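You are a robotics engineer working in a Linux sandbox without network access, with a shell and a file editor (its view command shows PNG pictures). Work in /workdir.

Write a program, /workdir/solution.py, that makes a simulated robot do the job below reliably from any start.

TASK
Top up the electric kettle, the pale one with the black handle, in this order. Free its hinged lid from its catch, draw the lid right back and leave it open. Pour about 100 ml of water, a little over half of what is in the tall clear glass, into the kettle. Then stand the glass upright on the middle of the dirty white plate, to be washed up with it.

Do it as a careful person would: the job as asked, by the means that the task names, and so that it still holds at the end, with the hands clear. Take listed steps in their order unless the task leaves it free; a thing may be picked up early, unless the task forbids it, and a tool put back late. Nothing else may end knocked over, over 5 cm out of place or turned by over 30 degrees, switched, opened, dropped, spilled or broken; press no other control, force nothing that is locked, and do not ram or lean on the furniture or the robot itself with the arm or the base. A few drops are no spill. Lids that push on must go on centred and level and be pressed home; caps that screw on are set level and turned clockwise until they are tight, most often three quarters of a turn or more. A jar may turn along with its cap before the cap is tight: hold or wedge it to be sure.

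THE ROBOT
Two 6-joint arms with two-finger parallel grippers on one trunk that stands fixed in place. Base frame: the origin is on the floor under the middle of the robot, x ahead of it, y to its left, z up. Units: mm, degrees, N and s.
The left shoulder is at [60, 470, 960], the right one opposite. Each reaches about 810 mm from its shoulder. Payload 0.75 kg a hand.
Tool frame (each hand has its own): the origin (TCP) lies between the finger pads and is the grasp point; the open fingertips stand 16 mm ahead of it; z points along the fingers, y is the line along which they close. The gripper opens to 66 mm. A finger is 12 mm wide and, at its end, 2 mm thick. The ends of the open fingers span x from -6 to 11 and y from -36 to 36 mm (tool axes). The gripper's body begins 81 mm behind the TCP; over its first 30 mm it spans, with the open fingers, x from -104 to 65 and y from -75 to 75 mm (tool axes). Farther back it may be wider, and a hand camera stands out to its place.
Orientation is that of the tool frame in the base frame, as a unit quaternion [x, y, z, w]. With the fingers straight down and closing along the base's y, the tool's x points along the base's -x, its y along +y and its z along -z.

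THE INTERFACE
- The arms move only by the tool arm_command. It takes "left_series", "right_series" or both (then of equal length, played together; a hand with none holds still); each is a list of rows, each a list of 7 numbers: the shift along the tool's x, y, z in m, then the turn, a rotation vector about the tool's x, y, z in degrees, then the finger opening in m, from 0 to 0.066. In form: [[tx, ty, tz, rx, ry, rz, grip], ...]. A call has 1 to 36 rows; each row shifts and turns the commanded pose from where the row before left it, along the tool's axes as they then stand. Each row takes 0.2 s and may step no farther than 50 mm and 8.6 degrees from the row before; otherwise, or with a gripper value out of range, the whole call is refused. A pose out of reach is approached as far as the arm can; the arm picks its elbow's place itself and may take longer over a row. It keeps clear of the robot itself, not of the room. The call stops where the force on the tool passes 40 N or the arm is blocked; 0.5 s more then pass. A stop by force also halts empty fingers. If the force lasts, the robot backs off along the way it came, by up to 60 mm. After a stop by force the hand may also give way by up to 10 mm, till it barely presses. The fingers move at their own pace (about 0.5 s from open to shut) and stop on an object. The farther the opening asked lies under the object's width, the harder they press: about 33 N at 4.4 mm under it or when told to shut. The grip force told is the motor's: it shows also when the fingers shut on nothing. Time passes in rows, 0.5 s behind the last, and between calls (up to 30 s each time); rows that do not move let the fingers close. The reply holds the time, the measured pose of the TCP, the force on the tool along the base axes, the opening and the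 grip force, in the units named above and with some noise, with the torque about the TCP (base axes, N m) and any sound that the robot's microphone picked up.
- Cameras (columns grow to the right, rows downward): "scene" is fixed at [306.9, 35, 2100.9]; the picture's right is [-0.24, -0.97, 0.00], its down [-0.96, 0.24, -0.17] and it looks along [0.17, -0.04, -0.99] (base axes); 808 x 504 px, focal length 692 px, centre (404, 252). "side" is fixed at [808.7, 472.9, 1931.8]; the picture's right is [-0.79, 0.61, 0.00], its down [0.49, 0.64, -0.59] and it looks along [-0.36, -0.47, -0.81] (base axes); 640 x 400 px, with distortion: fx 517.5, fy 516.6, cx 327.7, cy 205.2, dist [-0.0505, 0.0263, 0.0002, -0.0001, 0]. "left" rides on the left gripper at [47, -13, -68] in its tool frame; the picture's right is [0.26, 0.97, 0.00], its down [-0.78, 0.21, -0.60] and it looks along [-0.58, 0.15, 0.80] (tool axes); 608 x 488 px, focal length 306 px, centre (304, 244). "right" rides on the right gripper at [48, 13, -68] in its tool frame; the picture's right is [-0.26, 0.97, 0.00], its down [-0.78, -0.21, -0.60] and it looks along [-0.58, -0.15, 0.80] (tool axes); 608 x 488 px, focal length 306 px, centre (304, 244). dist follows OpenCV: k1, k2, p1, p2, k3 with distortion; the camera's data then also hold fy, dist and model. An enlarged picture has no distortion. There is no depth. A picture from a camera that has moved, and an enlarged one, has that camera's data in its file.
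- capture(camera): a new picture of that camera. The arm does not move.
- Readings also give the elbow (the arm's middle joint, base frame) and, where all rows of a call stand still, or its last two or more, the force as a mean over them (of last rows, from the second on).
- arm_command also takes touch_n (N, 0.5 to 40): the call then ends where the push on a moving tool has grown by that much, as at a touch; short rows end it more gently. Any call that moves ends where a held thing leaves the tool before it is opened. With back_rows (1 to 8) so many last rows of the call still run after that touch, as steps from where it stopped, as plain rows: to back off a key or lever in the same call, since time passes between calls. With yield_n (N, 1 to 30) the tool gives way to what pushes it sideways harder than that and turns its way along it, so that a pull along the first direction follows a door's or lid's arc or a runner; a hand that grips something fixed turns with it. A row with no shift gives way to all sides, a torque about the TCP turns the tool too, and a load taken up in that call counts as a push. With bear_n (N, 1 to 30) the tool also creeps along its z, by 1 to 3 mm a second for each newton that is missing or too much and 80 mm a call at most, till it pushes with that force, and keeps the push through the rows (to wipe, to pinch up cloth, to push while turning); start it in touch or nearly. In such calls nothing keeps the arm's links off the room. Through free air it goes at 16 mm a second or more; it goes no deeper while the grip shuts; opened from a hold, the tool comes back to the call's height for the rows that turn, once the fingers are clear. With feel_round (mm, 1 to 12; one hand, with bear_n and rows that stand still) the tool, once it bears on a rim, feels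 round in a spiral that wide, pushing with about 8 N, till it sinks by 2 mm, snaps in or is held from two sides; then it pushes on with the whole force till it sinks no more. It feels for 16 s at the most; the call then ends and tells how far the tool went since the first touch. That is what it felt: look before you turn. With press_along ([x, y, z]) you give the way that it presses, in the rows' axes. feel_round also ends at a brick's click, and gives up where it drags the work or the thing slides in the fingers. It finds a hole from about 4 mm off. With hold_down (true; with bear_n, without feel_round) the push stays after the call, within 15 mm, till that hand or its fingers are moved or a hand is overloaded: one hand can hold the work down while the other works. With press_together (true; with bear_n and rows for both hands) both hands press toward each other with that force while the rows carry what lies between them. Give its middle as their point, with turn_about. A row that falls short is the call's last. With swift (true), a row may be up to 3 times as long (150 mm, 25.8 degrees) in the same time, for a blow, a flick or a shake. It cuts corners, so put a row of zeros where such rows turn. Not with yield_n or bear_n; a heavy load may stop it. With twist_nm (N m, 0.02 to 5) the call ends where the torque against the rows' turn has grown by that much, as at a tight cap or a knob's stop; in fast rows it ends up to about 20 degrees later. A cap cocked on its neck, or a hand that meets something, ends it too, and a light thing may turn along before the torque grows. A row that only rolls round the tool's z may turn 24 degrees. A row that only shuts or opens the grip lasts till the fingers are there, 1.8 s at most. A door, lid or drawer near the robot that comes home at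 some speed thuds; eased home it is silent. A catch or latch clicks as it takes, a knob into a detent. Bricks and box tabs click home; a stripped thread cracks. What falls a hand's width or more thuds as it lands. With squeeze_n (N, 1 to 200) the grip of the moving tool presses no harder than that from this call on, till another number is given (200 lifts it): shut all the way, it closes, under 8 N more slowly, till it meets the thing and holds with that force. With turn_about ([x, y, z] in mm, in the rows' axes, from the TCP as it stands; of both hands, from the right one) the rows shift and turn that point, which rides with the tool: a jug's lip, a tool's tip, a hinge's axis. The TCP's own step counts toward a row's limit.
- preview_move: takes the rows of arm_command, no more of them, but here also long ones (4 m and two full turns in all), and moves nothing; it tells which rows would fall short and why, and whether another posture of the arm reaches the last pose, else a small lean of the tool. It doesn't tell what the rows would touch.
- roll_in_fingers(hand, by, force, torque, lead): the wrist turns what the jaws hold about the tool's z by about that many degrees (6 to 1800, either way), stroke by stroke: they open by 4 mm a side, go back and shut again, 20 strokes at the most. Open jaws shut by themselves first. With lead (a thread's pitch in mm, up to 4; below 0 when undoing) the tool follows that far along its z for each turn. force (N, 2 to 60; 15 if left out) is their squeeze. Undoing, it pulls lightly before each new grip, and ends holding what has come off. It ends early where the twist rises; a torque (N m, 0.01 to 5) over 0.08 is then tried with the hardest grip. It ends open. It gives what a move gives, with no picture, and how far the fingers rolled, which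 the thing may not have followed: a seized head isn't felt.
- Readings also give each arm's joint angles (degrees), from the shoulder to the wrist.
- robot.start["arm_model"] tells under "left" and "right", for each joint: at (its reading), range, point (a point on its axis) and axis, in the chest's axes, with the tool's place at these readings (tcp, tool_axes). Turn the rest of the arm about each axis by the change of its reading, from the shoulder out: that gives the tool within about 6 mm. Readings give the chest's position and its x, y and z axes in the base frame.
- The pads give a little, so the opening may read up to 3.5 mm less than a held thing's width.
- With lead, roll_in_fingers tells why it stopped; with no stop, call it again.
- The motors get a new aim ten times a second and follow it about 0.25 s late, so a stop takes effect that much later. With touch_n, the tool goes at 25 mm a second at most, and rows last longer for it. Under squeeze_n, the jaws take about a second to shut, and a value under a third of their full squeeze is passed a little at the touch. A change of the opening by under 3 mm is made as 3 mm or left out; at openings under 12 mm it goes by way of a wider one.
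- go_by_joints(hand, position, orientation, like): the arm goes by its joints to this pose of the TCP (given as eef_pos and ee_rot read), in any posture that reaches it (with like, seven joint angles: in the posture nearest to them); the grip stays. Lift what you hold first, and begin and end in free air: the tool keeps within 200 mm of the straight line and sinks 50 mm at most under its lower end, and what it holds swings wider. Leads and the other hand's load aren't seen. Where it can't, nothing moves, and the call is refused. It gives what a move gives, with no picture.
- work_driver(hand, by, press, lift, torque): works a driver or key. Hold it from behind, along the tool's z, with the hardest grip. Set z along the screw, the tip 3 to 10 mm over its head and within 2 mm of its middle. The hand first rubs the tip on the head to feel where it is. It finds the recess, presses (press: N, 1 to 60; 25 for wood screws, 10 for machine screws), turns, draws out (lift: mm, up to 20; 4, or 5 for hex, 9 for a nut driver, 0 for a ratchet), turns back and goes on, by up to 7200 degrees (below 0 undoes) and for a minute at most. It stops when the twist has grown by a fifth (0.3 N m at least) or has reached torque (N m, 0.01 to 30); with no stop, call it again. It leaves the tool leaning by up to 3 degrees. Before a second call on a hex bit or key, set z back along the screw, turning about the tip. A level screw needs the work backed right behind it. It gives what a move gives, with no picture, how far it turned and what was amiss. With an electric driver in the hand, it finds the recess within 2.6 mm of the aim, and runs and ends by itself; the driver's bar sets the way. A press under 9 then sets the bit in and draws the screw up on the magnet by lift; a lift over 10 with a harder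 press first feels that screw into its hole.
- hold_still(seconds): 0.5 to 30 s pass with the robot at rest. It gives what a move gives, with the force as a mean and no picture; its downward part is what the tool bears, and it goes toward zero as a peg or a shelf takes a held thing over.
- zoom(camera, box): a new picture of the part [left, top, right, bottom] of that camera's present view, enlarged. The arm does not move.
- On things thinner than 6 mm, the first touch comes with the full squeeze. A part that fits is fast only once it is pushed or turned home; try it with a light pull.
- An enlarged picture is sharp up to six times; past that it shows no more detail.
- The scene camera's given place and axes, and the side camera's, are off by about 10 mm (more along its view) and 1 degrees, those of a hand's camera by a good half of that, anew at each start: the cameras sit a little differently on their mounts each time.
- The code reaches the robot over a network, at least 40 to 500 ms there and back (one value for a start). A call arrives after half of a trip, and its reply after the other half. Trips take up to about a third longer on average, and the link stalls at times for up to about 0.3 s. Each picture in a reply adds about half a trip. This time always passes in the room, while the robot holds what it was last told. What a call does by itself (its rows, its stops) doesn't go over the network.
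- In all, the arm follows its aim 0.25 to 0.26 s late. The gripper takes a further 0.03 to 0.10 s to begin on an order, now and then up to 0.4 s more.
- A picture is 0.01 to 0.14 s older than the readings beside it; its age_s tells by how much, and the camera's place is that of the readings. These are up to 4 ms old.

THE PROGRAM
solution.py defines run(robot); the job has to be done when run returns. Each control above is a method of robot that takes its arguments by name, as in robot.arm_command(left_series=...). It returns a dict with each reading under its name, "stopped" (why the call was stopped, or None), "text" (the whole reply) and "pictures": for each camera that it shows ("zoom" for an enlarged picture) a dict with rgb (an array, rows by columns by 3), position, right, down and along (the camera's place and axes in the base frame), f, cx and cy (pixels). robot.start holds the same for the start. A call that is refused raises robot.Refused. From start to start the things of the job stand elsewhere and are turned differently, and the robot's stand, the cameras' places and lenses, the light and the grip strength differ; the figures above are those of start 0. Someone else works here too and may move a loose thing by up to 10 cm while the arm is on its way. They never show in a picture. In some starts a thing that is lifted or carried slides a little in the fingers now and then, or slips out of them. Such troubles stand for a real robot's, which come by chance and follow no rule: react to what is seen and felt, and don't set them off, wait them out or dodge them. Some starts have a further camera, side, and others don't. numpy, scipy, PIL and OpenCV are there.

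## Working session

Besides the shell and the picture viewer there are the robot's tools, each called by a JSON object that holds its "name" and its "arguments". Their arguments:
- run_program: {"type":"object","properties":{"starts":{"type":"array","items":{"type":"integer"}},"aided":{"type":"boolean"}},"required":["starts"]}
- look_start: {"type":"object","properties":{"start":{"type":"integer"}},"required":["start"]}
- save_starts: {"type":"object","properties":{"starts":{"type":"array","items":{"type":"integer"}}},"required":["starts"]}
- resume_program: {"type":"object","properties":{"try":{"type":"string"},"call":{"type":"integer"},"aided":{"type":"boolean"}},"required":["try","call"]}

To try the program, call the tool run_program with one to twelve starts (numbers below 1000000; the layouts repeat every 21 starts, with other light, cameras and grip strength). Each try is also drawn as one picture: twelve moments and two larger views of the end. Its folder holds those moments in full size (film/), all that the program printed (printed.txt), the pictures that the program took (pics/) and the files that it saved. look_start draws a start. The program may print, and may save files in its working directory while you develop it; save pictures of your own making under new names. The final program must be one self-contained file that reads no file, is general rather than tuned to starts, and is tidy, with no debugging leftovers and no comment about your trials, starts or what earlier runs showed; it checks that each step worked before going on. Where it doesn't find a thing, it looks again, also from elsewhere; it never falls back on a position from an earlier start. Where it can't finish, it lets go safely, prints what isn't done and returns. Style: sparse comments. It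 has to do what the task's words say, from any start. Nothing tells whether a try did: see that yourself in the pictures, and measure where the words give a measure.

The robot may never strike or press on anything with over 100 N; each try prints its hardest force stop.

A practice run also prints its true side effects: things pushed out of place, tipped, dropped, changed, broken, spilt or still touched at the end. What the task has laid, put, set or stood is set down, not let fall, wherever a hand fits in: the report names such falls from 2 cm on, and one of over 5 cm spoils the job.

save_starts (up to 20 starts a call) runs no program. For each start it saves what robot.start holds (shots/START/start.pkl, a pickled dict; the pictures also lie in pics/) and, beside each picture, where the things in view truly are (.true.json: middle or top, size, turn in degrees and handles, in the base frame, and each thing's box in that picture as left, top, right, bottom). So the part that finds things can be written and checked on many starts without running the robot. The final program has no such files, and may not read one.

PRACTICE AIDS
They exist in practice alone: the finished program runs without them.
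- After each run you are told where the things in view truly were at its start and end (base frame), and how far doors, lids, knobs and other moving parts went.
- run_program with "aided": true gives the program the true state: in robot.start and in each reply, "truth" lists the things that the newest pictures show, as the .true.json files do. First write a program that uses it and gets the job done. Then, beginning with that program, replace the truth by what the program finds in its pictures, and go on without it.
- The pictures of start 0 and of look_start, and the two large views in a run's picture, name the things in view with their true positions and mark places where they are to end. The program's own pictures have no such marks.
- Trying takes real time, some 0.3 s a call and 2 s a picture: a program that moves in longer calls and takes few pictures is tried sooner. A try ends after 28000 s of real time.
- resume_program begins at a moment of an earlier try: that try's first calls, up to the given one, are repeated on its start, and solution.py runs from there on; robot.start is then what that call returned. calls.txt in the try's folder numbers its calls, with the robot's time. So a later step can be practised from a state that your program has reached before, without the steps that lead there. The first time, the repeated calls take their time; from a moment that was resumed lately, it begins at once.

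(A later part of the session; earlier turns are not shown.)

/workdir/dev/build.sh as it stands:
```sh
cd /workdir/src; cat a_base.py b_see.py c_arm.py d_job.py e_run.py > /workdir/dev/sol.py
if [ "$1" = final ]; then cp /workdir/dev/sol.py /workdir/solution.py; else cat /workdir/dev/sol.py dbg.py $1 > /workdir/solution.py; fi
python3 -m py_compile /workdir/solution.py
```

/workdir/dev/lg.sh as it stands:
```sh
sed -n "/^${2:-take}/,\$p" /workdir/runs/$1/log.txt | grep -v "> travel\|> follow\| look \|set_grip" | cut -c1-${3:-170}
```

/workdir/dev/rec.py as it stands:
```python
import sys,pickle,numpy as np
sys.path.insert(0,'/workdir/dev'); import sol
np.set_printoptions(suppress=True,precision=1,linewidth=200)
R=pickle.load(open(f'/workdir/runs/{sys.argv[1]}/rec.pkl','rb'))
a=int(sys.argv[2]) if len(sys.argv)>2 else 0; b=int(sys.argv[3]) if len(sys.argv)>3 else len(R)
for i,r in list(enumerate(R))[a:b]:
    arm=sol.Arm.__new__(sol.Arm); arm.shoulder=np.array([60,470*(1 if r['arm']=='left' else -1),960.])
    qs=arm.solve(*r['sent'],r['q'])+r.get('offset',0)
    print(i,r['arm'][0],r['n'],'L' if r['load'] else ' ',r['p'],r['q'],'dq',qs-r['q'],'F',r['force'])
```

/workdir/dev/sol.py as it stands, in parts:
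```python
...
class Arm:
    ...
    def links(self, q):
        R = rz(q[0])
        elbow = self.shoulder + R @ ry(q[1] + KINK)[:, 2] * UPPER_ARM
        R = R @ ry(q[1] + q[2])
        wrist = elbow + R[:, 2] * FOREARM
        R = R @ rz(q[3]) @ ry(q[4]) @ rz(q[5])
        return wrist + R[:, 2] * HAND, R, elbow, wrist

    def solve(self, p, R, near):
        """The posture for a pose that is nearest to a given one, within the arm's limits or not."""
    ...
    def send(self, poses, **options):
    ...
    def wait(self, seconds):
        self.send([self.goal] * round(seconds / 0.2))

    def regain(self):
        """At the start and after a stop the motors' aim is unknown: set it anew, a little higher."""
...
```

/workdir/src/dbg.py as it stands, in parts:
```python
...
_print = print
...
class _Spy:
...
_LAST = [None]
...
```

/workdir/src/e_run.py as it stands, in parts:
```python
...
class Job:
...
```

```bash
cd /workdir; grep -v " look \|set_grip\|tiles\|offsets" runs/022_start55/log.txt | sed -n '12,70p' | cut -c1-200; python3 dev/rec.py 022_start55 | sed -n '28,60p'
```

```text
  TROUBLE in travel the left arm was stopped: stopped in row 23 (left hand): the arm was blocked (upper arm on something outside); the commanded pose is now the measured one
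  TROUBLE in calibrate the left arm was stopped: stopped in row 23 (left hand): the arm was blocked (upper arm on something outside); the commanded pose is now the measured one
  TROUBLE in open_lid the left arm was stopped: stopped in row 23 (left hand): the arm was blocked (upper arm on something outside); the commanded pose is now the measured one
let_go
  -> regain ('left', ([-60.5, -61.3, 109. ,  -5.3,  23.6, -23.1]), ([-1.9,  5.4, -5.5]))
  -> regain ('right', ([ -0.2, -18.6,  87.8,   0.2, 111.2,   0. ]), ([ 0.1, -0.3, -0.4]))
  -> follow ('right', ([ -0.3, -16.8,  81.1,   0.2, 116.1,  -0.1]), ([-0.9, -0.7, -0.6]))
  STOPPED stopped in row 7 (left hand): the arm was blocked (upper arm on something outside); the commanded pose is now the measured one
  TROUBLE in travel the left arm was stopped: stopped in row 7 (left hand): the arm was blocked (upper arm on something outside); the commanded pose is now the measured one
  TROUBLE in let_go the left arm was stopped: stopped in row 7 (left hand): the arm was blocked (upper arm on something outside); the commanded pose is now the measured one
let_go
  -> regain ('left', ([-61.4, -60.6, 106.4,  -6.1,  18.2, -31.3]), ([-1.6,  4.7, -5. ]))
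  STOPPED stopped in row 6 (left hand): the arm was blocked (upper arm on something outside); the commanded pose is now the measured one
  TROUBLE in travel the left arm was stopped: stopped in row 6 (left hand): the arm was blocked (upper arm on something outside); the commanded pose is now the measured one
  TROUBLE in let_go the left arm was stopped: stopped in row 6 (left hand): the arm was blocked (upper arm on something outside); the commanded pose is now the measured one
let_go
  -> regain ('left', ([-62.3, -60. , 103.8,  -7.6,  14.9, -36.7]), ([-1.6,  4.5, -4.9]))
  STOPPED stopped in row 6 (left hand): the arm was blocked (upper arm on something outside); the commanded pose is now the measured one
  TROUBLE in travel the left arm was stopped: stopped in row 6 (left hand): the arm was blocked (upper arm on something outside); the commanded pose is now the measured one
  TROUBLE in let_go the left arm was stopped: stopped in row 6 (left hand): the arm was blocked (upper arm on something outside); the commanded pose is now the measured one
let_go
  -> regain ('left', ([ 119.7,  -53.5,  100.7,   -3.7, -102.3,  126.3]), ([ 3.5, -5.9, -0.7]))
  -> travel ('left', ([  0.9, -56.1, 115.9,  -1.6,  52.3,   1.7]), ([-1.2, -0.3, -0. ]))
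  -> travel ('right', ([ -1.8, -56.5, 116.4,   2.5,  52.7,  -2.2]), ([-3.5,  0. , -3. ]))
open_lid
  -> travel ('left', ([  0.9, -56.1, 115.9,  -1.6,  52.3,   1.7]), ([-1.2, -0.3, -0. ]))
  -> travel ('left', ([  1.3, -55.9, 115.6,  -1.8,  52.4,   2.2]), ([-1.3,  0.4,  1.7]))
  -> travel ('left', ([  1.3, -55.9, 115.6,  -1.8,  52.4,   2.2]), ([-1.3,  0.4,  1.6]))
  -> travel ('left', ([  0.3, -52.4, 131.4,  85.9,  35.6,  16.9]), ([-1.7, -0.1, -1.6]))
  -> travel ('left', ([ -0.1, -51.8, 131.2, -86.5,  36.3, -16. ]), ([ 0.2, -0.7, -1.9]))
  -> travel ('left', ([  0.4, -30. ,  74.2,  -0.4,  87.7,   0.1]), ([ 0.4,  0.4, -0.1]))
  -> calibrate ('left', ([ 47.2,  -6.5, -69.3]), ([ 0.5,  0. , -0.3, -1.2,  0.1, -0.5]), np.float64(1103.059393427209))
  -> travel ('left', ([ -0.3, -55.8, 116.1,   0.3,  52.5,  -0.3]), ([-0.1, -0.5, -2.6]))
  -> travel ('right', ([ -1.8, -56.5, 116.4,   2.5,  52.7,  -2.2]), ([-3.5,  0. , -3. ]))
  -> travel ('right', ([ -2.2, -57. , 116.8,   2.9,  52.4,  -2.6]), ([-5. , -0.5, -3.7]))
  -> travel ('right', ([ -2.2, -57. , 116.8,   2.9,  52.4,  -2.6]), ([-5. , -0.4, -3.7]))
  -> travel ('right', ([ -0.3, -52.6, 131. ,  84.8,  36.4,  17.9]), ([-3.8, -0.3,  0.2]))
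  -> travel ('right', ([ -0.8, -52.5, 131.1, -84.8,  35.5, -17.7]), ([-3.1, -1.9, -1.2]))
  -> travel ('right', ([ -0.2, -30.4,  74.4,   0.2,  88.3,  -0.4]), ([-3.3, -0.4, -0.7]))
  -> calibrate ('right', ([ 50.2,  12.8, -65.7]), ([ 0.6,  0. ,  0. , -1.5,  0.2, -4.5]), np.float64(1101.2365345768076))
  -> travel ('right', ([ -0. , -56.2, 115.9,   0.6,  53.1,  -0.3]), ([-3.1,  1.2, -2.5]))
  find_body [584.8 194.1 918.3   0.    0.    0.    0. ] 0.93
  -> kettle_from_above [588.2 194.6 910.    0.    0.  151.    0. ]
see_plate
  #21 find_plate [ 547.9 -284.6  910.     0.     0.     0. ] 0.99
  -> plate_from_above [ 547.9 -284.6  910.     0.     0.     0. ]
  -> travel ('right', ([ 20.7, -15.8,  90.2,   0.1,  81.4,  -0.2]), ([-2.9, -2.2,  1.4]))
  #23 find_plate [ 526.8 -272.6  915.5    0.     0.     0. ] 1.03
  #24 plate_outline [ 526.8 -272.6  915.5    0.     0.     0. ] sharp 0.50 err [-3.2 -2.6  5.5]
see_glass right
  -> travel ('right', ([43.1,  6.2, 80.2, -0.5, 52.8,  0.7]), ([-5.1, -0.4,  1. ]))
  #26 glass_outline [575.4   1.6 913.4   0.    0.    0. ] sharp 0.32 err [-2.6 -1.4  3.4] tilt 0
see_kettle left True
  -> travel ('left', ([ -0.3, -55.8, 116.1,   0.3,  52.5,  -0.3]), ([-0.1, -0.5, -2.6]))
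  -> travel ('right', ([ -0. , -56.2, 116. ,  -0.3,  52.7,   0.2]), ([-2.2, -1. , -1.7]))
  find_body [583.8 194.7 915.6   0.    0.    0.    0. ] 0.92
  -> kettle_from_above [567.1 206.5 915.5   0.    0.  151.7   0. ]
  -> travel ('left', ([-28. ,  -7.6,  85.3,   0.5,  60.1,  -0.6]), ([-2.1, -1. , -1.4]))
  find_body [558.4 200.8 914.5   0.    0.    0.    0. ] 0.81
27 l 33   [ 119.8  339.7 1493.1] [-61.4 -59.7 104.  -15.7  10.7 -36.9] dq [ 179.1    5.     0.2   13.2 -113.3  165.3] F [-2.2, 3.3, -1.0]
28 l 3   [ 123.5  333.6 1504.1] [ 119.9  -53.5  100.6   -3.8 -102.4  126.3] dq [-1.5  1.1 -0.4  1.1 -0.3  1. ] F [4.4, -4.9, -7.0]
29 r 3   [ 299.5 -470.8 1195.5] [ -0.3 -16.7  80.8   0.2 116.3  -0.1] dq [ 0.1  0.  -0.8 -0.1 -0.   0.1] F [-1.3, 0.5, -1.6]
30 l 36   [ 288.9  469.7 1252.5] [  0.9 -56.1 115.9  -1.6  52.3   1.7] dq [-1.1  0.5 -0.6  1.6 -0.3 -1.7] F [-4.9, -3.0, -13.1]
31 r 14   [ 286.6 -470.  1249.5] [ -1.8 -56.5 116.4   2.5  52.7  -2.2] dq [ 1.9 -0.1 -0.3 -2.5 -0.7  2.2] F [3.1, -1.0, 11.7]
32 l 3   [ 288.9  469.9 1253.8] [  1.4 -55.9 115.6  -2.2  52.4   2.2] dq [-1.6  0.3 -0.3  2.2 -0.4 -2.2] F [-4.7, -2.1, -11.7]
33 l 1   [ 288.9  469.9 1254. ] [  1.4 -55.9 115.6  -2.2  52.4   2.2] dq [-1.6  0.3 -0.3  2.2 -0.4 -2.2] F [-4.5, -3.3, -9.7]
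34 l 3   [ 288.8  470.4 1254.2] [  1.3 -55.9 115.6  -1.8  52.4   2.2] dq [-1.5  0.3 -0.3  1.8 -0.4 -2.2] F [-0.1, 2.6, 1.2]
35 l 1   [ 288.8  470.4 1254.1] [  1.3 -55.9 115.6  -1.8  52.4   2.2] dq [-1.5  0.3 -0.3  1.8 -0.4 -2.2] F [0.1, 2.1, 0.7]
36 l 1   [ 288.8  470.3 1254.1] [  1.3 -55.9 115.6  -1.8  52.4   2.2] dq [-1.5  0.3 -0.3  1.8 -0.4 -2.2] F [-0.5, 2.0, 0.9]
37 l 39   [ 313.7  587.2 1270.4] [  0.3 -52.4 131.4  85.9  35.6  16.9] dq [-0.2  0.7 -0.3  0.1  0.4  0.1] F [-3.3, -0.1, 5.0]
38 l 1   [ 313.8  587.2 1270. ] [  0.3 -52.3 131.4  85.9  35.6  16.9] dq [-0.2  0.6 -0.3  0.1  0.4  0.1] F [-4.3, -0.3, 5.6]
39 l 48   [ 315.6  352.  1270. ] [ -0.1 -51.8 131.2 -86.5  36.3 -16. ] dq [ 0.2  0.1 -0.   0.5 -0.3 -1. ] F [-2.6, -2.3, 5.9]
40 l 1   [ 315.7  352.  1269.7] [ -0.1 -51.8 131.3 -86.6  36.3 -16. ] dq [ 0.2  0.1 -0.1  0.6 -0.3 -1. ] F [-3.5, -2.0, 5.0]
41 l 19   [ 319.3  470.4 1331.6] [  0.4 -30.   74.2  -0.4  87.7   0.1] dq [-0.3  0.3 -0.9  0.4  0.3 -0.1] F [-4.9, 1.4, -16.1]
42 l 1   [ 319.3  470.5 1331.8] [  0.4 -30.   74.1  -0.4  87.7   0.1] dq [-0.3  0.3 -0.8  0.4  0.3 -0.1] F [-4.5, 1.3, -15.5]
43 l 10   [ 290.   469.5 1249.9] [ -0.3 -55.8 116.1   0.3  52.5  -0.3] dq [ 0.5 -0.8  0.1 -0.3 -0.5  0.3] F [5.8, -1.0, 10.5]
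44 r 3   [ 285.2 -470.2 1248.7] [ -2.3 -57.  116.9   3.2  52.3  -2.6] dq [ 2.4  0.4 -0.8 -3.2 -0.3  2.6] F [1.5, 2.2, -3.3]
45 r 1   [ 285.1 -470.2 1248.8] [ -2.3 -57.  116.9   3.2  52.4  -2.6] dq [ 2.4  0.4 -0.8 -3.2 -0.4  2.6] F [1.1, 1.8, -3.6]
46 r 3   [ 285.1 -470.5 1248.8] [ -2.2 -57.  116.8   2.9  52.4  -2.6] dq [ 2.3  0.4 -0.7 -2.9 -0.4  2.6] F [1.7, -1.9, -0.7]
47 r 1   [ 285.1 -470.4 1248.8] [ -2.2 -57.  116.8   2.9  52.4  -2.6] dq [ 2.3  0.4 -0.7 -2.9 -0.4  2.6] F [1.1, -2.5, -0.5]
48 r 1   [ 285.  -470.4 1248.9] [ -2.1 -57.  116.8   2.9  52.4  -2.6] dq [ 2.2  0.4 -0.7 -2.9 -0.4  2.6] F [1.2, -1.1, -0.3]
49 r 19   [ 311.6 -353.1 1272.2] [ -0.3 -52.6 131.   84.8  36.4  17.9] dq [ 0.2  0.9  0.2  1.2 -0.4 -0.9] F [-2.6, -3.5, 6.3]
50 r 1   [ 312.  -353.1 1271.9] [ -0.1 -52.6 131.   84.8  36.1  17.9] dq [ 0.   0.9  0.2  1.2 -0.1 -0.9] F [-2.8, -2.7, 6.2]
51 r 38   [ 312.3 -589.2 1270.8] [ -0.8 -52.5 131.1 -84.8  35.5 -17.7] dq [ 0.7  0.8  0.  -1.2  0.5  0.7] F [-3.1, 5.4, 6.9]
52 r 1   [ 312.4 -589.2 1270.5] [ -0.8 -52.5 131.2 -84.8  35.5 -17.7] dq [ 0.7  0.8 -0.1 -1.2  0.5  0.7] F [-3.4, 4.7, 7.1]
53 r 19   [ 315.6 -470.4 1331. ] [ -0.2 -30.4  74.4   0.2  88.3  -0.4] dq [ 0.3  0.7 -1.1 -0.2 -0.3  0.4] F [-5.8, 2.5, -18.3]
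54 r 1   [ 315.6 -470.4 1331.5] [ -0.2 -30.3  74.2   0.2  88.4  -0.4] dq [ 0.3  0.6 -0.9 -0.2 -0.4  0.4] F [-5.2, 0.0, -16.3]
55 r 10   [ 287.  -468.8 1250. ] [ -0.  -56.2 115.9   0.6  53.1  -0.3] dq [ 0.2 -0.4  0.2 -0.6 -1.1  0.3] F [4.5, 1.9, 12.6]
56 r 10   [ 384.5 -347.8 1162.9] [ 20.7 -15.8  90.2   0.1  81.4  -0.2] dq [ 0.3  0.5 -1.1 -0.1 -0.1  0.2] F [-10.6, -4.9, -12.7]
57 r 1   [ 384.5 -347.6 1163.2] [ 20.7 -15.7  90.2   0.1  81.4  -0.2] dq [ 0.3  0.4 -1.1 -0.1 -0.1  0.2] F [-9.3, -5.0, -11.2]
58 r 11   [ 442.6 -115.5 1119.2] [43.1  6.2 80.2 -0.5 52.8  0.7] dq [-0.5  0.1 -1.2  0.5 -0.2 -0.7] F [-12.9, -11.8, -7.9]
59 r 1   [ 442.3 -114.8 1119.4] [43.1  6.3 80.1 -0.3 52.8  0.7] dq [-0.5  0.  -1.1  0.3 -0.2 -0.7] F [-12.8, -10.9, -7.4]
```

```bash
cd /workdir; head -19 runs/022_start44/log.txt | cut -c1-200; python3 dev/rec.py 022_start44 | sed -n '1,14p';  head -16 runs/022_start55/log.txt | cut -c1-200; python3 dev/rec.py 022_start55 | sed -n '1,12p'
```

```text
open_lid
  -> regain ('left', ([  0.1, -18.6,  87.9,   0. , 111. ,   0. ]), ([-0.3,  0.4,  0. ]))
  -> travel ('left', ([  0.5, -55.9, 115.9,  -0.3,  52.6,   0.4]), ([-0.7,  0.9, -2.1]))
  -> set_grip 30.1
  #1 look left q [  0.6 -56.2 116.2  -0.7  52.3   0.6]
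  -> set_grip 66.1
  -> travel ('left', ([  0.8, -56.2, 116.3,  -0.9,  52.3,   0.9]), ([-1.5,  0.6, -2.7]))
  #2 look left q [  0.8 -56.2 116.2  -0.9  52.4   0.9]
  -> travel ('left', ([  0.8, -56.2, 116.2,  -0.9,  52.4,   0.9]), ([-1.5,  0.6, -2.5]))
  #3 look left q [  0.8 -56.2 116.2  -0.9  52.4   0.9]
  tiles (array([ 0.1, -1.9,  2.7]), 1103)
  offsets [ 0.4 -0.5  2.7 -1.4 -2.5 -0.1 -0. ] resid [0. 0. 0.]
  -> travel ('left', ([  0.5, -52.4, 131.3,  86. ,  35.6,  16.7]), ([-2.3,  0.7, -1. ]))
  #4 look left q [  0.7 -52.4 131.4  85.9  35.4  16.8]
  tiles (array([ 0.5, -1.4, -0.9]), 1104)
  offsets [-1.  -0.9  4.4 -1.  -4.  -0.1  0.1] resid [-0.  -0.   0.1  0.1  0.  -0. ]
  -> travel ('left', ([ 10.4, -71.2, 129.6, -88.8,  38.5,  -4. ]), ([-110.1,   17.7,   78.3]))
  #5 look left q [ 10.4 -71.1 129.6 -88.4  38.5  -4.1]
  tiles (array([ 0.3,  1.3, -0.7]), 1105)
0 l 13   [ 289.4  470.9 1250.4] [  0.5 -55.9 115.9  -0.3  52.6   0.4] dq [-0.4 -0.7  0.2  0.3 -0.6 -0.4] F [3.7, 1.5, 10.7]
1 l 3   [ 288.9  470.5 1250.4] [  0.6 -56.1 116.2  -0.7  52.3   0.6] dq [-0.5 -0.5 -0.1  0.7 -0.3 -0.6] F [3.1, -3.1, 8.6]
2 l 1   [ 288.9  470.6 1250.2] [  0.6 -56.2 116.2  -0.7  52.3   0.6] dq [-0.5 -0.4 -0.1  0.7 -0.3 -0.6] F [3.3, -3.3, 8.6]
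3 l 3   [ 288.6  470.6 1249.8] [  0.8 -56.2 116.3  -0.9  52.3   0.9] dq [-0.7 -0.4 -0.2  0.9 -0.3 -0.9] F [1.5, -2.8, -3.5]
4 l 1   [ 288.6  470.6 1250. ] [  0.8 -56.2 116.2  -0.9  52.4   0.9] dq [-0.7 -0.4 -0.1  0.9 -0.4 -0.9] F [1.1, -2.0, -2.3]
5 l 1   [ 288.4  470.7 1250.2] [  0.8 -56.2 116.2  -0.9  52.4   0.9] dq [-0.7 -0.4 -0.1  0.9 -0.4 -0.9] F [1.8, -2.9, -2.3]
6 l 23   [ 313.1  588.  1271. ] [  0.5 -52.4 131.3  86.   35.6  16.7] dq [-0.3 -0.4 -0.1 -0.   0.4  0.3] F [7.8, -5.8, 7.5]
7 l 1   [ 313.3  588.2 1270.7] [  0.7 -52.4 131.4  85.9  35.4  16.8] dq [-0.5 -0.4 -0.2  0.1  0.6  0.2] F [7.1, 1.3, 5.4]
8 l 57   [ 205.3  370.4 1350.3] [ 10.4 -71.2 129.6 -88.8  38.5  -4. ] dq [-10.5  19.5   1.6   2.8  -2.5 -13. ] F [-4.7, -2.0, 1.6]
9 l 1   [ 206.5  370.6 1348.8] [ 10.4 -71.1 129.6 -88.4  38.5  -4.1] dq [-10.5  19.4   1.6   2.4  -2.5 -12.9] F [-5.4, -1.6, 0.9]
10 l 19   [ 151.2  473.3 1419.4] [ 25.9 -54.1  73.7 -10.8  84.5  11.2] dq [-25.8  24.4  -0.4  10.8   3.5 -11.2] F [0.4, 0.6, -20.4]
11 l 1   [ 151.1  473.3 1419.6] [ 26.  -54.   73.7 -10.8  84.5  11.3] dq [-25.9  24.3  -0.4  10.8   3.5 -11.3] F [0.4, 2.4, -18.2]
12 l 10   [ 166.6  486.3 1334.3] [ 15.8 -77.6 116.6  -5.3  45.7  11. ] dq [-16.   21.   -0.5   5.3   6.3 -11. ] F [-0.4, 1.8, 9.7]
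13 r 13   [ 289.1 -469.8 1250.3] [  1.5 -56.1 116.2  -2.1  52.3   1.7] dq [-1.4 -0.5 -0.1  2.1 -0.3 -1.7] F [2.3, -0.6, 9.4]
open_lid
  -> regain ('left', ([  0. , -18.6,  87.7,   0. , 111.2,   0.2]), ([-0.2, -0.1,  0.1]))
  -> travel ('left', ([ -0.1, -55.9, 115.9,   0.2,  52.7,   0.1]), ([-1.1,  0. , -1.9]))
  -> set_grip 29.9
  #1 look left q [ -0.2 -55.9 116.    0.3  52.5  -0.2]
  -> set_grip 66.1
  -> travel ('left', ([ -0.3, -55.9, 116. ,   0.8,  52.5,  -0.3]), ([-0.8,  1.2, -2.2]))
  #2 look left q [ -0.3 -55.9 116.    0.8  52.5  -0.3]
  -> travel ('left', ([ -0.3, -55.9, 116. ,   0.8,  52.5,  -0.3]), ([-0.8,  1.2, -2.2]))
  #3 look left q [ -0.3 -55.9 116.    0.9  52.5  -0.3]
  tiles (array([-1.5, -0.3, -0.1]), 1103)
  offsets [-0.  -0.1 -0.8 -0.2 -0.8  0.  -0. ] resid [-0.  0.  0.]
  -> travel ('left', ([ -4.1, -63.3, 115. ,  36. ,  45.4,  -4.7]), ([-74.2, -46.6,  58.3]))
  #4 look left q [ -4.  -63.2 115.   35.9  45.4  -4.4]
  tiles (array([-0.1,  2.9,  1.4]), 1110)
  offsets [ 5.  -0.3 -6.8  0.5  4.6  0.1  0. ] resid [ 0.2  0.3 -0.1 -0.2 -0.4  0.1]
0 l 13   [ 289.   470.  1250.6] [ -0.1 -55.9 115.9   0.2  52.7   0.1] dq [-0.  -0.7  0.2 -0.2 -0.7 -0.1] F [4.7, 2.3, 10.5]
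1 l 3   [ 289.2  470.  1250.6] [ -0.2 -55.9 116.    0.3  52.5  -0.2] dq [ 0.1 -0.7  0.2 -0.3 -0.5  0.2] F [4.8, 1.8, 9.5]
2 l 1   [ 289.2  469.9 1250.5] [ -0.2 -55.9 116.    0.3  52.5  -0.2] dq [ 0.1 -0.7  0.2 -0.3 -0.5  0.2] F [4.0, 2.1, 8.4]
3 l 3   [ 289.3  471.2 1250.3] [ -0.3 -55.9 116.    0.8  52.5  -0.3] dq [ 0.2 -0.7  0.2 -0.8 -0.5  0.3] F [0.1, 2.5, 0.5]
4 l 1   [ 289.3  471.2 1250.3] [ -0.3 -55.9 116.    0.8  52.5  -0.3] dq [ 0.2 -0.7  0.2 -0.8 -0.5  0.3] F [0.6, 2.5, 0.9]
5 l 1   [ 289.3  471.1 1250.3] [ -0.3 -55.9 116.    0.9  52.5  -0.3] dq [ 0.2 -0.7  0.2 -0.9 -0.5  0.3] F [0.5, 2.8, 1.0]
6 l 24   [ 241.2  540.6 1330.3] [ -4.1 -63.3 115.   36.   45.4  -4.7] dq [ 4.2 10.5 16.1 50.  -9.4 21.7] F [-6.4, 1.4, 3.9]
7 l 1   [ 241.9  540.5 1329.9] [ -4.  -63.2 115.   35.9  45.4  -4.4] dq [ 4.1 10.4 16.1 50.1 -9.4 21.4] F [-6.4, 0.2, 1.8]
8 l 35   [ 146.4  442.5 1515.7] [-55.5 -62.3 113.9 -31.  -32.4 -79.5] dq [ 55.3   9.5  17.3 -55.   68.4  62.5] F [-0.5, 0.9, -8.0]
9 l 1   [ 146.3  442.6 1515.9] [-55.5 -62.3 113.8 -31.  -32.4 -79.5] dq [ 55.3   9.5  17.4 -55.   68.4  62.5] F [-1.5, 0.7, -7.7]
10 l 18   [ 141.4  436.3 1516.6] [-58.1 -62.3 113.9 -28.9 -32.2 -81.9] dq [ 58.3  32.6 -40.6  28.9 120.2  81.9] F [-1.0, 0.6, -10.0]
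11 l 1   [ 141.4  436.8 1516.8] [-58.1 -62.3 113.8 -29.1 -32.2 -81.7] dq [ 58.3  32.6 -40.5  29.1 120.2  81.7] F [-1.5, 0.3, -9.0]
```

```bash
cd /workdir; sh dev/lg.sh 022_start48 see_kettle 150 | grep "kettle_outline\|TROUBLE\|swing" | head -30; grep calibrate runs/022_start48/log.txt | head -2; echo; sh dev/lg.sh 022_start56 see_kettle 150 | grep -v "level\|settle\|find_body" | head -90
```

```text
  #20 kettle_outline [575.1 192.9 916.4   0.    0.  101.6   0. ] sharp 0.26 err [6.2 2.8 6.4] dyaw -0.4 lid -0.0
  TROUBLE in open_lid the lid could not be opened
  #22 kettle_outline [577.2 191.6 916.9   0.    0.  102.4   0. ] sharp 0.25 err [8.3 1.5 6.9] dyaw 0.4 lid -0.0
  TROUBLE in open_lid the lid could not be opened
  #24 kettle_outline [577.9 191.6 916.8   0.    0.  102.2   0. ] sharp 0.25 err [9.  1.4 6.8] dyaw 0.2 lid -0.0
  TROUBLE in open_lid the lid could not be opened
  #26 kettle_outline [576.7 191.7 916.7   0.    0.  102.4   0. ] sharp 0.25 err [7.8 1.6 6.7] dyaw 0.4 lid -0.0
  TROUBLE in open_lid the lid could not be opened
  #28 kettle_outline [577.6 191.5 916.6   0.    0.  102.3   0. ] sharp 0.25 err [8.6 1.3 6.6] dyaw 0.3 lid -0.0
  TROUBLE in open_lid the lid could not be opened
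  #30 kettle_outline [578.8 190.8 916.7   0.    0.   99.6   0. ] sharp 0.22 err [9.9 0.6 6.7] dyaw -2.4 lid -0.0
swing_lid left True
  #32 kettle_outline [579.1 192.9 915.7   0.    0.   97.6   0. ] sharp 0.15 err [10.2  2.7  5.7] dyaw -4.4 lid -0.0
  #34 kettle_outline [579.9 192.4 916.2   0.    0.   98.9   0. ] sharp 0.11 err [11.   2.2  6.2] dyaw -3.1 lid -0.0
  #36 kettle_outline [572.3 191.9 916.8   0.    0.  100.6  84.8] sharp 0.24 err [5.8 1.9 6.8] dyaw -0.4 lid 82.0
  -> calibrate ('left', ([ 39.7, -13.6, -59.9]), ([-1.2,  0. , -0.6,  4.5, -1.4, -0.1]), np.float64(1106.6036798227883))
  -> calibrate ('right', ([ 37.6,  14.1, -63.4]), ([-0.8,  0. , -0.3,  2.3,  1.5,  2.2]), np.float64(1098.0729346090984))

see_kettle left True
  -> kettle_from_above [564.3 270.2 916.4   0.    0.  168.2   0. ]
  #20 kettle_outline [572.3 277.3 913.9   0.    0.  167.8   0. ] sharp 0.31 err [ 7.4 -1.7  3.9] dyaw -0.2 lid -0.0
swing_lid left True
  #22 kettle_outline [570.2 278.4 914.5   0.    0.  166.9   0. ] sharp 0.16 err [ 5.3 -0.7  4.5] dyaw -1.1 lid -0.0
  #24 kettle_outline [571.8 277.3 914.7   0.    0.  169.8   0. ] sharp 0.21 err [ 6.9 -1.8  4.7] dyaw 1.8 lid -0.0
see_kettle left False
  #26 kettle_outline [569.3 279.5 912.6   0.    0.  168.8  85. ] sharp 0.29 err [ 5.3 -1.   2.6] dyaw -0.2 lid 82.0
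top_up
take left
pick_up right
see_glass right
  #28 glass_outline [641.3 -35.5 914.    0.    0.    0. ] sharp 0.33 err [-3.7 -2.5  4. ] tilt 0
grasp right 0 [609.3 -59.5 914. ]
  #30 glass_outline [640.7 -35.4 913.7   0.    0.    0. ] sharp 0.25 err [-4.3 -2.4  3.7] tilt 0
  #32 glass_outline [640.7 -35.3 913.3   0.    0.    0. ] sharp 0.23 err [-4.3 -2.3  3.3] tilt 0
  #34 glass_outline [640.8 -35.3 913.6   0.    0.    0. ] sharp 0.21 err [-4.2 -2.3  3.6] tilt 0
  #36 held_outline [641.5 -34.3 915.6  -0.1   0.1  -0. ] sharp 0.14 err [-3.3 -2.2  5.6] tilt 0
  -> see_load [(([2.1, 0.3, 4.8]), ([-55.6,  -0.2, -13.8]), 60.5)]
  #39 held_outline [607.4 -60.7 922.8  -0.9   1.3   0. ] sharp 0.19 err [-3.9 -1.5  3.7] tilt 2
  -> see_load [(([34.1,  0.3, 11.7]), ([-55.7,   0.1, -13.3]), 61.0)]
set_down right [608.7 -59.3 913.6]
carry right
  #42 held_outline [607.3 -60.8 955.2  -0.4   0.6   0. ] sharp 0.18 err [-3.9 -2.2  3.2] tilt 1
  -> see_load [(([34.9,  0.3, 11.6]), ([-55.7,   0.3, -13.6]), 61.0)]
see_glass right
  #45 glass_outline [609.4 -59.9 913.9   0.    0.    0. ] sharp 0.30 err [-3.6 -1.9  3.9] tilt 0
grasp right 0 [609.4 -59.9 913.9]
  #47 glass_outline [608.7 -60.3 913.7   0.    0.    0. ] sharp 0.25 err [-4.3 -2.3  3.7] tilt 0
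  #49 glass_outline [608.5 -60.6 913.2   0.    0.    0. ] sharp 0.20 err [-4.5 -2.6  3.2] tilt 0
  #51 glass_outline [608.6 -60.1 913.8   0.    0.    0. ] sharp 0.20 err [-4.4 -2.1  3.8] tilt 0
  #53 held_outline [609.6 -58.4 915.    0.1  -0.2   0. ] sharp 0.14 err [-3.6 -1.6  5. ] tilt 0
  -> see_load [(([2.1, 0.2, 4.2]), ([-55.5,  -0.1, -14.4]), 60.2)]
  #56 held_outline [607.3 -58.4 955.7   0.    0.6  -0. ] sharp 0.14 err [-3.9 -1.4  4.7] tilt 1
  -> see_load [(([2.2, 0.3, 4.2]), ([-55.5,  -0.2, -14.4]), 60.2)]
set_down right [552.1   0.  910. ]
carry right
  #59 held_outline [549.8  -0.6 953.5  -1.1   1.1   0. ] sharp 0.15 err [-3.8 -2.2  5.5] tilt 2
  -> see_load [(([2. , 0.3, 4. ]), ([-55.6,  -0.1, -14. ]), 60.2)]
pick_up left
see_glass left
  #62 glass_outline [558.7   4.2 914.5   0.    0.    0. ] sharp 0.26 err [3.7 1.2 4.5] tilt 0
grasp left 0 [558.7   4.2 914.5]
  #64 glass_outline [558.4   5.  912.6   0.    0.    0. ] sharp 0.22 err [3.4 2.  2.6] tilt 0
  #66 glass_outline [559.    4.3 912.6   0.    0.    0. ] sharp 0.19 err [4.  1.3 2.6] tilt 0
  #68 glass_outline [559.7   4.1 912.2   0.    0.    0. ] sharp 0.16 err [4.7 1.1 2.2] tilt 0
  #70 held_outline [560.6   4.3 914.9  -0.2   1.    0. ] sharp 0.12 err [4.9 0.6 4.9] tilt 0
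  -> see_load [(([1.4, 0.1, 3.5]), ([-55.7,   1. , -13.3]), 60.6)]
  #73 held_outline [560.7   5.6 954.   -0.5   0.7   0. ] sharp 0.13 err [5.6 0.3 6. ] tilt 1
  -> see_load [(([1.1, 0.1, 2.2]), ([-55.4,   0.8, -14.4]), 60.2)]
line_up left
  TROUBLE in line_up the left hand cannot pour
  TROUBLE in top_up the left hand cannot pour
let_go
set_down left [559.7   4.1 910. ]
carry left
  #76 held_outline [560.3   6.  955.6   0.3  -0.4  -0. ] sharp 0.13 err [4.8 0.6 2.6] tilt 2
  -> see_load [(([4.5, 0. , 2.8]), ([-55.3,   0.5, -14.8]), 60.2)]
  likeness 1.0
top_up
take left
pick_up left
see_glass left
  #79 glass_outline [561.2   6.1 912.3   0.    0.    0. ] sharp 0.25 err [4.2 1.1 2.3] tilt 0
grasp left 0 [561.2   6.1 912.3]
  #81 glass_outline [560.2   6.9 912.4   0.    0.    0. ] sharp 0.21 err [3.2 1.9 2.4] tilt 0
  #83 glass_outline [560.7   6.5 912.5   0.    0.    0. ] sharp 0.19 err [3.7 1.5 2.5] tilt 0
  #85 glass_outline [561.1   6.6 911.9   0.    0.    0. ] sharp 0.14 err [4.1 1.6 1.9] tilt 0
  #87 held_outline [562.2   5.5 913.2  -0.8   0.1  -0. ] sharp 0.12 err [5.4 1.6 3.2] tilt 0
  -> see_load [(([3. , 0.1, 3.2]), ([-55.5,   0.9, -14.1]), 60.3)]
  #90 held_outline [560.1   5.1 950.9  -0.2   0.6   0. ] sharp 0.15 err [3.8 0.4 1.9] tilt 1
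  -> see_load [(([ 3.9, -0.5,  3.2]), ([-55.4,   0.6, -14.5]), 60.3)]
line_up left
  TROUBLE in line_up the left hand cannot pour
  TROUBLE in top_up the left hand cannot pour
let_go
set_down left [561.1   6.6 910. ]
carry left
  #93 held_outline [561.6   5.7 959.2  -0.   -0.   -0. ] sharp 0.15 err [3.6 0.7 2.2] tilt 1
  -> see_load [(([ 3.9, -0.5,  3.3]), ([-55.4,   0.5, -14.7]), 60.3)]
  likeness 1.0
top_up
take left
pick_up left
see_glass left
  #96 glass_outline [561.9   9.6 913.    0.    0.    0. ] sharp 0.27 err [3.9 1.6 3. ] tilt 0
grasp left 0 [561.9   9.6 913. ]
  #98 glass_outline [561.6  10.4 912.5   0.    0.    0. ] sharp 0.21 err [3.6 2.4 2.5] tilt 0
  #100 glass_outline [561.8   9.7 912.6   0.    0.    0. ] sharp 0.19 err [3.8 1.7 2.6] tilt 0
  #102 glass_outline [562.4   9.9 912.3   0.    0.    0. ] sharp 0.12 err [4.4 1.9 2.3] tilt 0
```

```bash
cd /workdir; grep calibrate runs/022_start42/log.txt | head -2;  sed -n '/^swing_lid/,$p' runs/022_start42/log.txt | grep -v "level\|settle\|find_body\| look \|set_grip" | cut -c1-170 | head -150
```

```text
  -> calibrate ('left', ([ 46.4, -10.9, -58.9]), ([-0.7,  0. , -0.1,  2.3,  0.8, -2.8]), np.float64(1199.057593002689))
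  -> calibrate ('right', ([ 50.8,  12.4, -62.9]), ([-0.2,  0. ,  0.2,  0.2,  0.9,  2.4]), np.float64(1198.1385535157217))
swing_lid left True
  -> travel ('left', ([-47.7,   7.8,  76.2,  59. ,  67.3, -70.9]), ([-1.9,  1.4,  0.1]))
  -> follow ('left', ([-47.7,   7.8,  76.1,  59. ,  67.3, -70.9]), ([-1.8,  1.2,  0.6]))
  #22 kettle_outline [575.  213.7 914.1   0.    0.  283.7   0. ] sharp 0.18 err [-6.1  4.1  4.1] dyaw -0.3 lid -0.0
  -> follow ('left', ([-44.5,  11.5,  76.7,  59.6,  62.7, -73.1]), ([-3.2,  0.6,  0.7]))
  #24 kettle_outline [578.6 213.2 912.9   0.    0.  284.1   0. ] sharp 0.14 err [-2.5  3.5  2.9] dyaw 0.1 lid -0.0
  -> follow ('left', ([-44. ,  12. ,  76.3,  59.7,  62.2, -73.3]), ([-2.3,  1.6,  0.7]))
  -> follow ('left', ([-40.7,  15.7,  75.3,  60.2,  58.2, -74.3]), ([-3.1,  1.5,  2. ]))
  -> follow ('left', ([-49.3,  35.6,  50.3,  87.5,  67.8,   0.1]), ([-2.7,  4.2,  6.5]))
  -> follow ('left', ([-55.6,  30.7,  59.8,  89.2,  73.3,  -3.3]), ([-0. ,  0.1, -0.3]))
see_kettle left False
  -> travel ('left', ([-26.5, -11.8,  87.1,   0.3,  63.1,   0.1]), ([-3.3,  1.5, -0.6]))
  #26 kettle_outline [578.1 215.6 916.    0.    0.  284.4  81.8] sharp 0.35 err [-3.  6.  6.] dyaw 0.4 lid 81.8
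top_up
take left
pick_up right
  -> travel ('left', ([ -0.4, -55.5, 115.6,   0.5,  52.7,  -0.4]), ([ 0.4, -0.1, -1.4]))
see_glass right
  -> travel ('right', ([38.6, 14.1, 69.5,  0.1, 55.4, -0.1]), ([-0.4, -1. ,  0. ]))
  #28 glass_outline [620.5 -21.7 910.3   0.    0.    0. ] sharp 0.30 err [-5.5 -0.7  0.3] tilt 0
grasp right 0 [582.6 -34.5 910.3]
  -> travel ('right', ([ 38.7,  20.3, 104.1,   0.9, -19.9,  -0.7]), ([0.4, 0.5, 0.2]))
  -> follow ('right', ([ 38.7,  20.3, 104.2,   0.9, -20. ,  -0.7]), ([ 0.3,  0.2, -0.3]))
  #30 glass_outline [620.4 -21.7 909.5   0.    0.    0. ] sharp 0.21 err [-5.6 -0.7 -0.5] tilt 0
  -> follow ('right', ([ 38.6,  29.5,  92.2,   0.4, -17.8,  -0.4]), ([ 0.1, -0.8,  2.4]))
  #32 glass_outline [620.8 -21.8 908.7   0.    0.    0. ] sharp 0.23 err [-5.2 -0.8 -1.3] tilt 0
  -> follow ('right', ([ 38.6,  35.4,  82.5,   0.2, -14. ,  -0.4]), ([ 0.3, -0.5,  2.9]))
  #34 glass_outline [620.8 -21.5 908.9   0.    0.    0. ] sharp 0.16 err [-5.2 -0.5 -1.1] tilt 0
  -> follow ('right', ([ 38.7,  35.7,  81.8,   1.3, -13.7,  -1.3]), ([ 0. , -0.3,  2.4]))
  -> follow ('right', ([38.7, 41.6, 70.7,  2.3, -8.4, -2.2]), ([-0.5, -0.2,  3. ]))
  #36 held_outline [620.3 -19.4 910.2   0.4  -0.6   0. ] sharp 0.14 err [-5.5 -0.9  0.1] tilt 0
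  -> see_load [(([4.4, 0.4, 3.6]), ([-55.4,  -0.1, -14.5]), 60.6)]
  -> follow ('right', ([ 39.7,  34.7,  82.8,   0.8, -13. ,  -0.8]), ([ 2.1, -0.8,  0.7]))
  -> follow ('right', ([39.7, 31.5, 80.3, -1.3, -7. ,  1.1]), ([ 1. ,  0.5, -7.6]))
  #39 held_outline [583.7 -33.5 949.7   0.1  -0.2  -0. ] sharp 0.16 err [-5.5 -0.7  0.7] tilt 0
  -> see_load [(([4.2, 0.4, 3.6]), ([-55.3,  -0. , -14.9]), 60.9)]
  TROUBLE in take there is no free place for the glass
  TROUBLE in top_up there is no free place for the glass
let_go
set_down right [630.1 -20.  910. ]
carry right
  -> follow ('right', ([38.3, 39.9, 62.9,  0.8,  2.4, -1. ]), ([-1. ,  0.5, -0.3]))
  #42 held_outline [629.9 -19.5 959.2  -0.2  -0.1   0. ] sharp 0.13 err [-4.3 -2.2  0.2] tilt 1
  -> see_load [(([3.9, 0.4, 3.4]), ([-55.3,   0.1, -15. ]), 60.6)]
  -> follow ('right', ([38.3, 42. , 65.2, -0.8, -1.7,  0.8]), ([-0.8,  0.8,  1.3]))
  -> follow ('right', ([38.2, 43.2, 66.8, -1.3, -4.8,  1.4]), ([-0.8, -0. ,  4.7]))
  -> follow ('right', ([38.2, 43.3, 66.8, -1.2, -5.4,  1.1]), ([-0.2,  0.2,  9.4]))
  -> follow ('right', ([ 38.2,  34.4,  82.5,   1.1, -11.7,  -1. ]), ([ 0.1, -0.8,  1.8]))
  -> follow ('right', ([ 38.3,  21.1, 101.6,   1.3, -17.4,  -1.1]), ([ 0.1, -0.8,  0.7]))
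  -> follow ('right', ([ 38.4,   7.6, 117.4,   0.3, -19.5,  -0.4]), ([-0.5,  1. ,  1.1]))
  -> travel ('left', ([  0.2, -56.1, 116.1,  -0.3,  52.4,   0.1]), ([-1.2,  0.5, -2. ]))
  -> travel ('right', ([ -3. , -56.2, 115.6,   3.5,  52.4,  -3.2]), ([-2.5, -1.9,  2.6]))
  likeness 0.99
top_up
take left
pick_up right
  -> travel ('left', ([  0.2, -56.1, 116.1,  -0.3,  52.4,   0.1]), ([-1.2,  0.5, -2. ]))
see_glass right
  -> travel ('right', ([38.4, 16.3, 66. , -0.4, 56.6,  0.5]), ([-1.2, -0.3,  2.5]))
  #45 glass_outline [631.  -19.9 909.8   0.    0.    0. ] sharp 0.30 err [-4.   0.1 -0.2] tilt 0
grasp right 0 [583.5 -35.6 909.8]
  -> travel ('right', ([ 38.1,  21.6, 101.9,  -0.3, -18.9,  -0.1]), ([ 0.2, -1. ,  0.9]))
  -> follow ('right', ([ 38.1,  21.6, 102. ,  -0.3, -19. ,  -0.1]), ([ 0. , -1.4, -0. ]))
  #47 glass_outline [629.9 -20.3 909.2   0.    0.    0. ] sharp 0.21 err [-5.1 -0.3 -0.8] tilt 0
  -> follow ('right', ([ 38.3,  30.8,  89.9,   0.9, -16.7,  -0.8]), ([-0.7, -0.9,  2.2]))
  #49 glass_outline [629.8 -20.5 909.    0.    0.    0. ] sharp 0.23 err [-5.2 -0.5 -1. ] tilt 0
  -> follow ('right', ([ 38.3,  36.6,  80. ,   0.2, -12.6,  -0.4]), ([-0.9, -0. ,  2.8]))
  #51 glass_outline [629.7 -20.  908.8   0.    0.    0. ] sharp 0.17 err [-5.3  0.  -1.2] tilt 0
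  -> follow ('right', ([ 38.3,  37. ,  79.2,   1.1, -12.2,  -1. ]), ([-0.1, -1. ,  3.5]))
  -> follow ('right', ([38.4, 43.2, 67.6,  2.8, -6.8, -2.7]), ([-0.9,  0.2,  3.1]))
  #53 held_outline [630.2 -17.7 910.2   0.4  -0.9   0. ] sharp 0.13 err [-6.  -0.3  0.2] tilt 0
  -> see_load [(([3.7, 0.3, 4. ]), ([-55.3,   0.2, -15. ]), 60.9)]
  -> follow ('right', ([ 39.7,  34.5,  83.6,   1.1, -13.8,  -1.1]), ([ 1.1, -0.5,  0.8]))
  -> follow ('right', ([39.9, 30.9, 81.2,  2.4, -7.3, -2.3]), ([-1.1,  0.1, -6.3]))
  #56 held_outline [581.8 -34.5 950.6   0.2  -0.4   0. ] sharp 0.17 err [-5.7  0.2 -0.5] tilt 0
  -> see_load [(([4.4, 0.4, 4.1]), ([-55.3,   0.1, -15. ]), 60.9)]
  TROUBLE in take there is no free place for the glass
  TROUBLE in top_up there is no free place for the glass
let_go
set_down right [630.1 -20.  910. ]
carry right
  -> follow ('right', ([38.3, 39.4, 63.8,  1.1,  2.2, -1.1]), ([-2.6, -0.9, -0.1]))
  #59 held_outline [628.3 -20.7 961.   -0.   -0.2   0. ] sharp 0.15 err [-3.9 -2.7  0. ] tilt 1
  -> see_load [(([3.5, 0.3, 4. ]), ([-55.2,   0.2, -15.3]), 60.9)]
  -> follow ('right', ([38.2, 41.6, 65.8, -1.8, -1.4,  1.8]), ([-1.3, -0.8,  1.8]))
  -> follow ('right', ([38.2, 42.8, 67.2,  3.1, -4.5, -2.9]), ([-0.6, -1.7,  5. ]))
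  -> follow ('right', ([38.2, 43. , 67.2,  2.9, -5.1, -2.9]), ([-0.3, -1.4,  9.8]))
  -> follow ('right', ([ 38.3,  34.1,  82.7,   1.5, -11.1,  -1.2]), ([-0.3, -1.1,  2.3]))
  -> follow ('right', ([ 38.4,  20.6, 101.7,   1.5, -17.2,  -1.3]), ([-0.6, -0.8,  3.7]))
  -> follow ('right', ([ 38.5,   7.3, 117.8,   1. , -19.4,  -0.8]), ([-1.8,  0.1,  0.3]))
  -> travel ('left', ([  0.2, -56.2, 116.1,  -0.3,  52.4,   0.2]), ([-1.9,  0.5, -1.6]))
  -> travel ('right', ([ 27.6, -10.8, 117.5,   6.9,   0.6,  -6.6]), ([ 195.4,  222.8, -131.3]))
  likeness 0.99
top_up
take left
pick_up right
  -> travel ('left', ([  0.2, -56.2, 116.1,  -0.3,  52.4,   0.2]), ([-1.9,  0.5, -1.6]))
see_glass right
  -> travel ('right', ([ 42.4,  49.1,  19.7,   9.5,  57.7, -13.8]), ([ 53.4, 142.8, -16.5]))
  #62 glass_outline [765.2  28.1 908.6   0.    0.    0. ] sharp 0.10 err [130.2  50.1  -1.4] tilt 0
  -> travel ('right', ([ 54.6,  26. ,  56.7, -20.2,  45.8,  28.8]), ([ 42.4, 109.1, -31.6]))
  #64 glass_outline [628.3 -20.9 909.6   0.    0.    0. ] sharp 0.27 err [-6.7  1.1 -0.4] tilt 0
grasp right 0 [596.9 -45.7 909.6]
  TROUBLE in travel the right wrist has turned over
  TROUBLE in grasp the right wrist has turned over
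  TROUBLE in pick_up the right wrist has turned over
  TROUBLE in take the right wrist has turned over
  TROUBLE in top_up the right wrist has turned over
let_go
  -> travel ('left', ([  0.2, -56.2, 116.1,  -0.3,  52.4,   0.2]), ([-2. ,  0.5, -1.5]))
  STOPPED stopped in row 4 (right hand): the force on the tool passed its limit at 40 N (the readings are from after the stop); the commanded pose is now the measured one
  TROUBLE in travel the right arm was stopped: stopped in row 4 (right hand): the force on the tool passed its limit at 40 N (the readings are from after the stop); the c
  TROUBLE in let_go the right arm was stopped: stopped in row 4 (right hand): the force on the tool passed its limit at 40 N (the readings are from after the stop); the c
let_go
  -> regain ('right', ([  46.1,   59.7,   45. ,  156.4,   18.7, -145.8]), ([ 1.4, -1.7,  1.6]))
  -> follow ('right', ([  45.6,   48. ,   69.1,  164. ,   30.5, -154.2]), ([-0.5, -0.1,  0.7]))
  -> travel ('left', ([  0.2, -56.2, 116.1,  -0.3,  52.4,   0.2]), ([-2. ,  0.5, -1.5]))
  -> travel ('right', ([  0.7, -56. , 115.8,  -0.8,  52.2,   0.5]), ([-1.2,  0.8,  0.7]))
  likeness -0.01
open_lid
see_kettle left True
  -> travel ('left', ([  0.2, -56.2, 116.1,  -0.3,  52.4,   0.2]), ([-2. ,  0.5, -1.5]))
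  -> travel ('right', ([  0.7, -56. , 115.8,  -0.8,  52.2,   0.5]), ([-1.2,  0.8,  0.7]))
  -> kettle_from_above [573.2 247.5 915.6   0.    0.  282.6  82.8]
  -> travel ('left', ([-23.6, -14.7,  89.4,  -0.1,  63.5,  -0.2]), ([-0.8, -0.7,  0. ]))
  #66 kettle_outline [576.9 246.5 914.9   0.    0.  284.6  80. ] sharp 0.32 err [-1.7  6.   4.9] dyaw -0.4 lid 81.8
top_up
take left
pick_up right
  -> travel ('left', ([ -1.6, -55.5, 115.6,   1.8,  52.9,  -1.5]), ([ 0.5, -1.2, -1.5]))
see_glass right
  -> travel ('right', ([38.2, 15.7, 67.1, -0.1, 56.2, -0.1]), ([-0.6, -2.3,  1.3]))
  #68 glass_outline [646.2 -36.  910.6   0.    0.    0. ] sharp 0.30 err [-5.8 -0.   0.6] tilt 0
grasp right 0 [598.2 -50.2 910.6]
  -> travel ('right', ([ 36.4,  21.7, 101.6,  -0.4, -18.5,  -0. ]), ([-1.5, -1.3, -0.4]))
  -> follow ('right', ([ 36.4,  21.8, 101.7,  -0.4, -18.6,  -0. ]), ([-1.7, -1.3, -1.3]))
  #70 glass_outline [646.5 -36.5 909.3   0.    0.    0. ] sharp 0.23 err [-5.5 -0.5 -0.7] tilt 0
  -> follow ('right', ([ 36.3,  31.4,  88.9,   0.3, -16.1,  -0.2]), ([-0.1, -1.8,  0.7]))
  #72 glass_outline [646.6 -36.4 908.6   0.    0.    0. ] sharp 0.24 err [-5.4 -0.4 -1.4] tilt 0
  -> follow ('right', ([ 36.3,  37.2,  79.3,  -0.1, -12.5,  -0.2]), ([-0.7, -2.3,  1.3]))
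  #74 glass_outline [646.6 -36.1 908.9   0.    0.    0. ] sharp 0.20 err [-5.4 -0.1 -1.1] tilt 0
  -> follow ('right', ([ 36.4,  37.6,  78.5,  -0.6, -12.1,   0.4]), ([-1.2, -1.1,  1.5]))
  -> follow ('right', ([36.4, 44.1, 66.2, -1.1, -6.4,  0.9]), ([ 0. , -0.5,  1.7]))
  #76 held_outline [647.7 -36.1 908.7   0.2  -0.4   0. ] sharp 0.13 err [-5.8 -0.4 -1.3] tilt 0
  -> see_load [(([ 3.8, -0.1,  3.8]), ([-55.5,  -0. , -14.4]), 60.3)]
  -> follow ('right', ([ 37.9,  35.2,  82.6,   1.7, -13.5,  -1.7]), ([ 1. , -0.7, -0.6]))
  -> follow ('right', ([37.9, 31.6, 80. ,  1.2, -6.6, -1.4]), ([-0.6, -0.7, -7.9]))
  #79 held_outline [599.3 -50.9 949.9  -0.1  -0.5   0. ] sharp 0.13 err [-5.3 -0.8 -1.1] tilt 0
  -> see_load [(([ 3.6, -0.1,  3.8]), ([-55.3,   0.1, -15.2]), 60.3)]
set_down right [590.1  20.  910. ]
```

```bash
cd /workdir; cat > dev/x_short.py <<'E'


def run(robot):
    spy = _Spy(robot); job = Job(spy); a = job.right
    def go(q, tag, rows=None):
        q = np.array(q, float); s = a.solve(*a.goal, a.q)
        n = rows or 2 + int(max(np.abs(q - s).max() / 5, np.linalg.norm(a.links(q)[0] - a.links(s)[0]) / 25))
        t = np.linspace(0, 1, n + 1)[1:, None]; t0 = _LAST[0]['time']
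        a.send([a.links(x)[:2] for x in s + (q - s) * t * t * (3 - 2 * t)])
        off = np.linalg.norm(a.p - a.goal[0]); r = _LAST[0]
        _print(tag, 'rows', n, 'dt', round(r['time'] - t0, 1), a.q, 'off', round(off))
        if off > 20:
            _print('   ', [k for k in r if 'left' not in k and 'right' not in k], r['text'][:420].replace('\n', ' | '))
            a.wait(1); _print('    after wait', a.q, np.linalg.norm(a.p - a.goal[0]).round())
            a.regain()
    a.regain()
    H = [0, -30, 100, 0, 50, 0]
    go(H, 'home')
    for q4 in (0, 1, 3, 8, 20, 60):
        go([10, -25, 100, q4, -20, -q4], f'down{q4}')
        go(H, f'up{q4}')
    go([0, -56, 116, 0, 52, 0], 'parked')
    go([5, -75, 120, 10, 52, 0], 'over')
    go(H, 'back')
    go([0, -45, 150, 0, 100, 0], 'self')
    go(H, 'back')
E
sh dev/build.sh /workdir/dev/x_short.py
```

```text
(no output)
```

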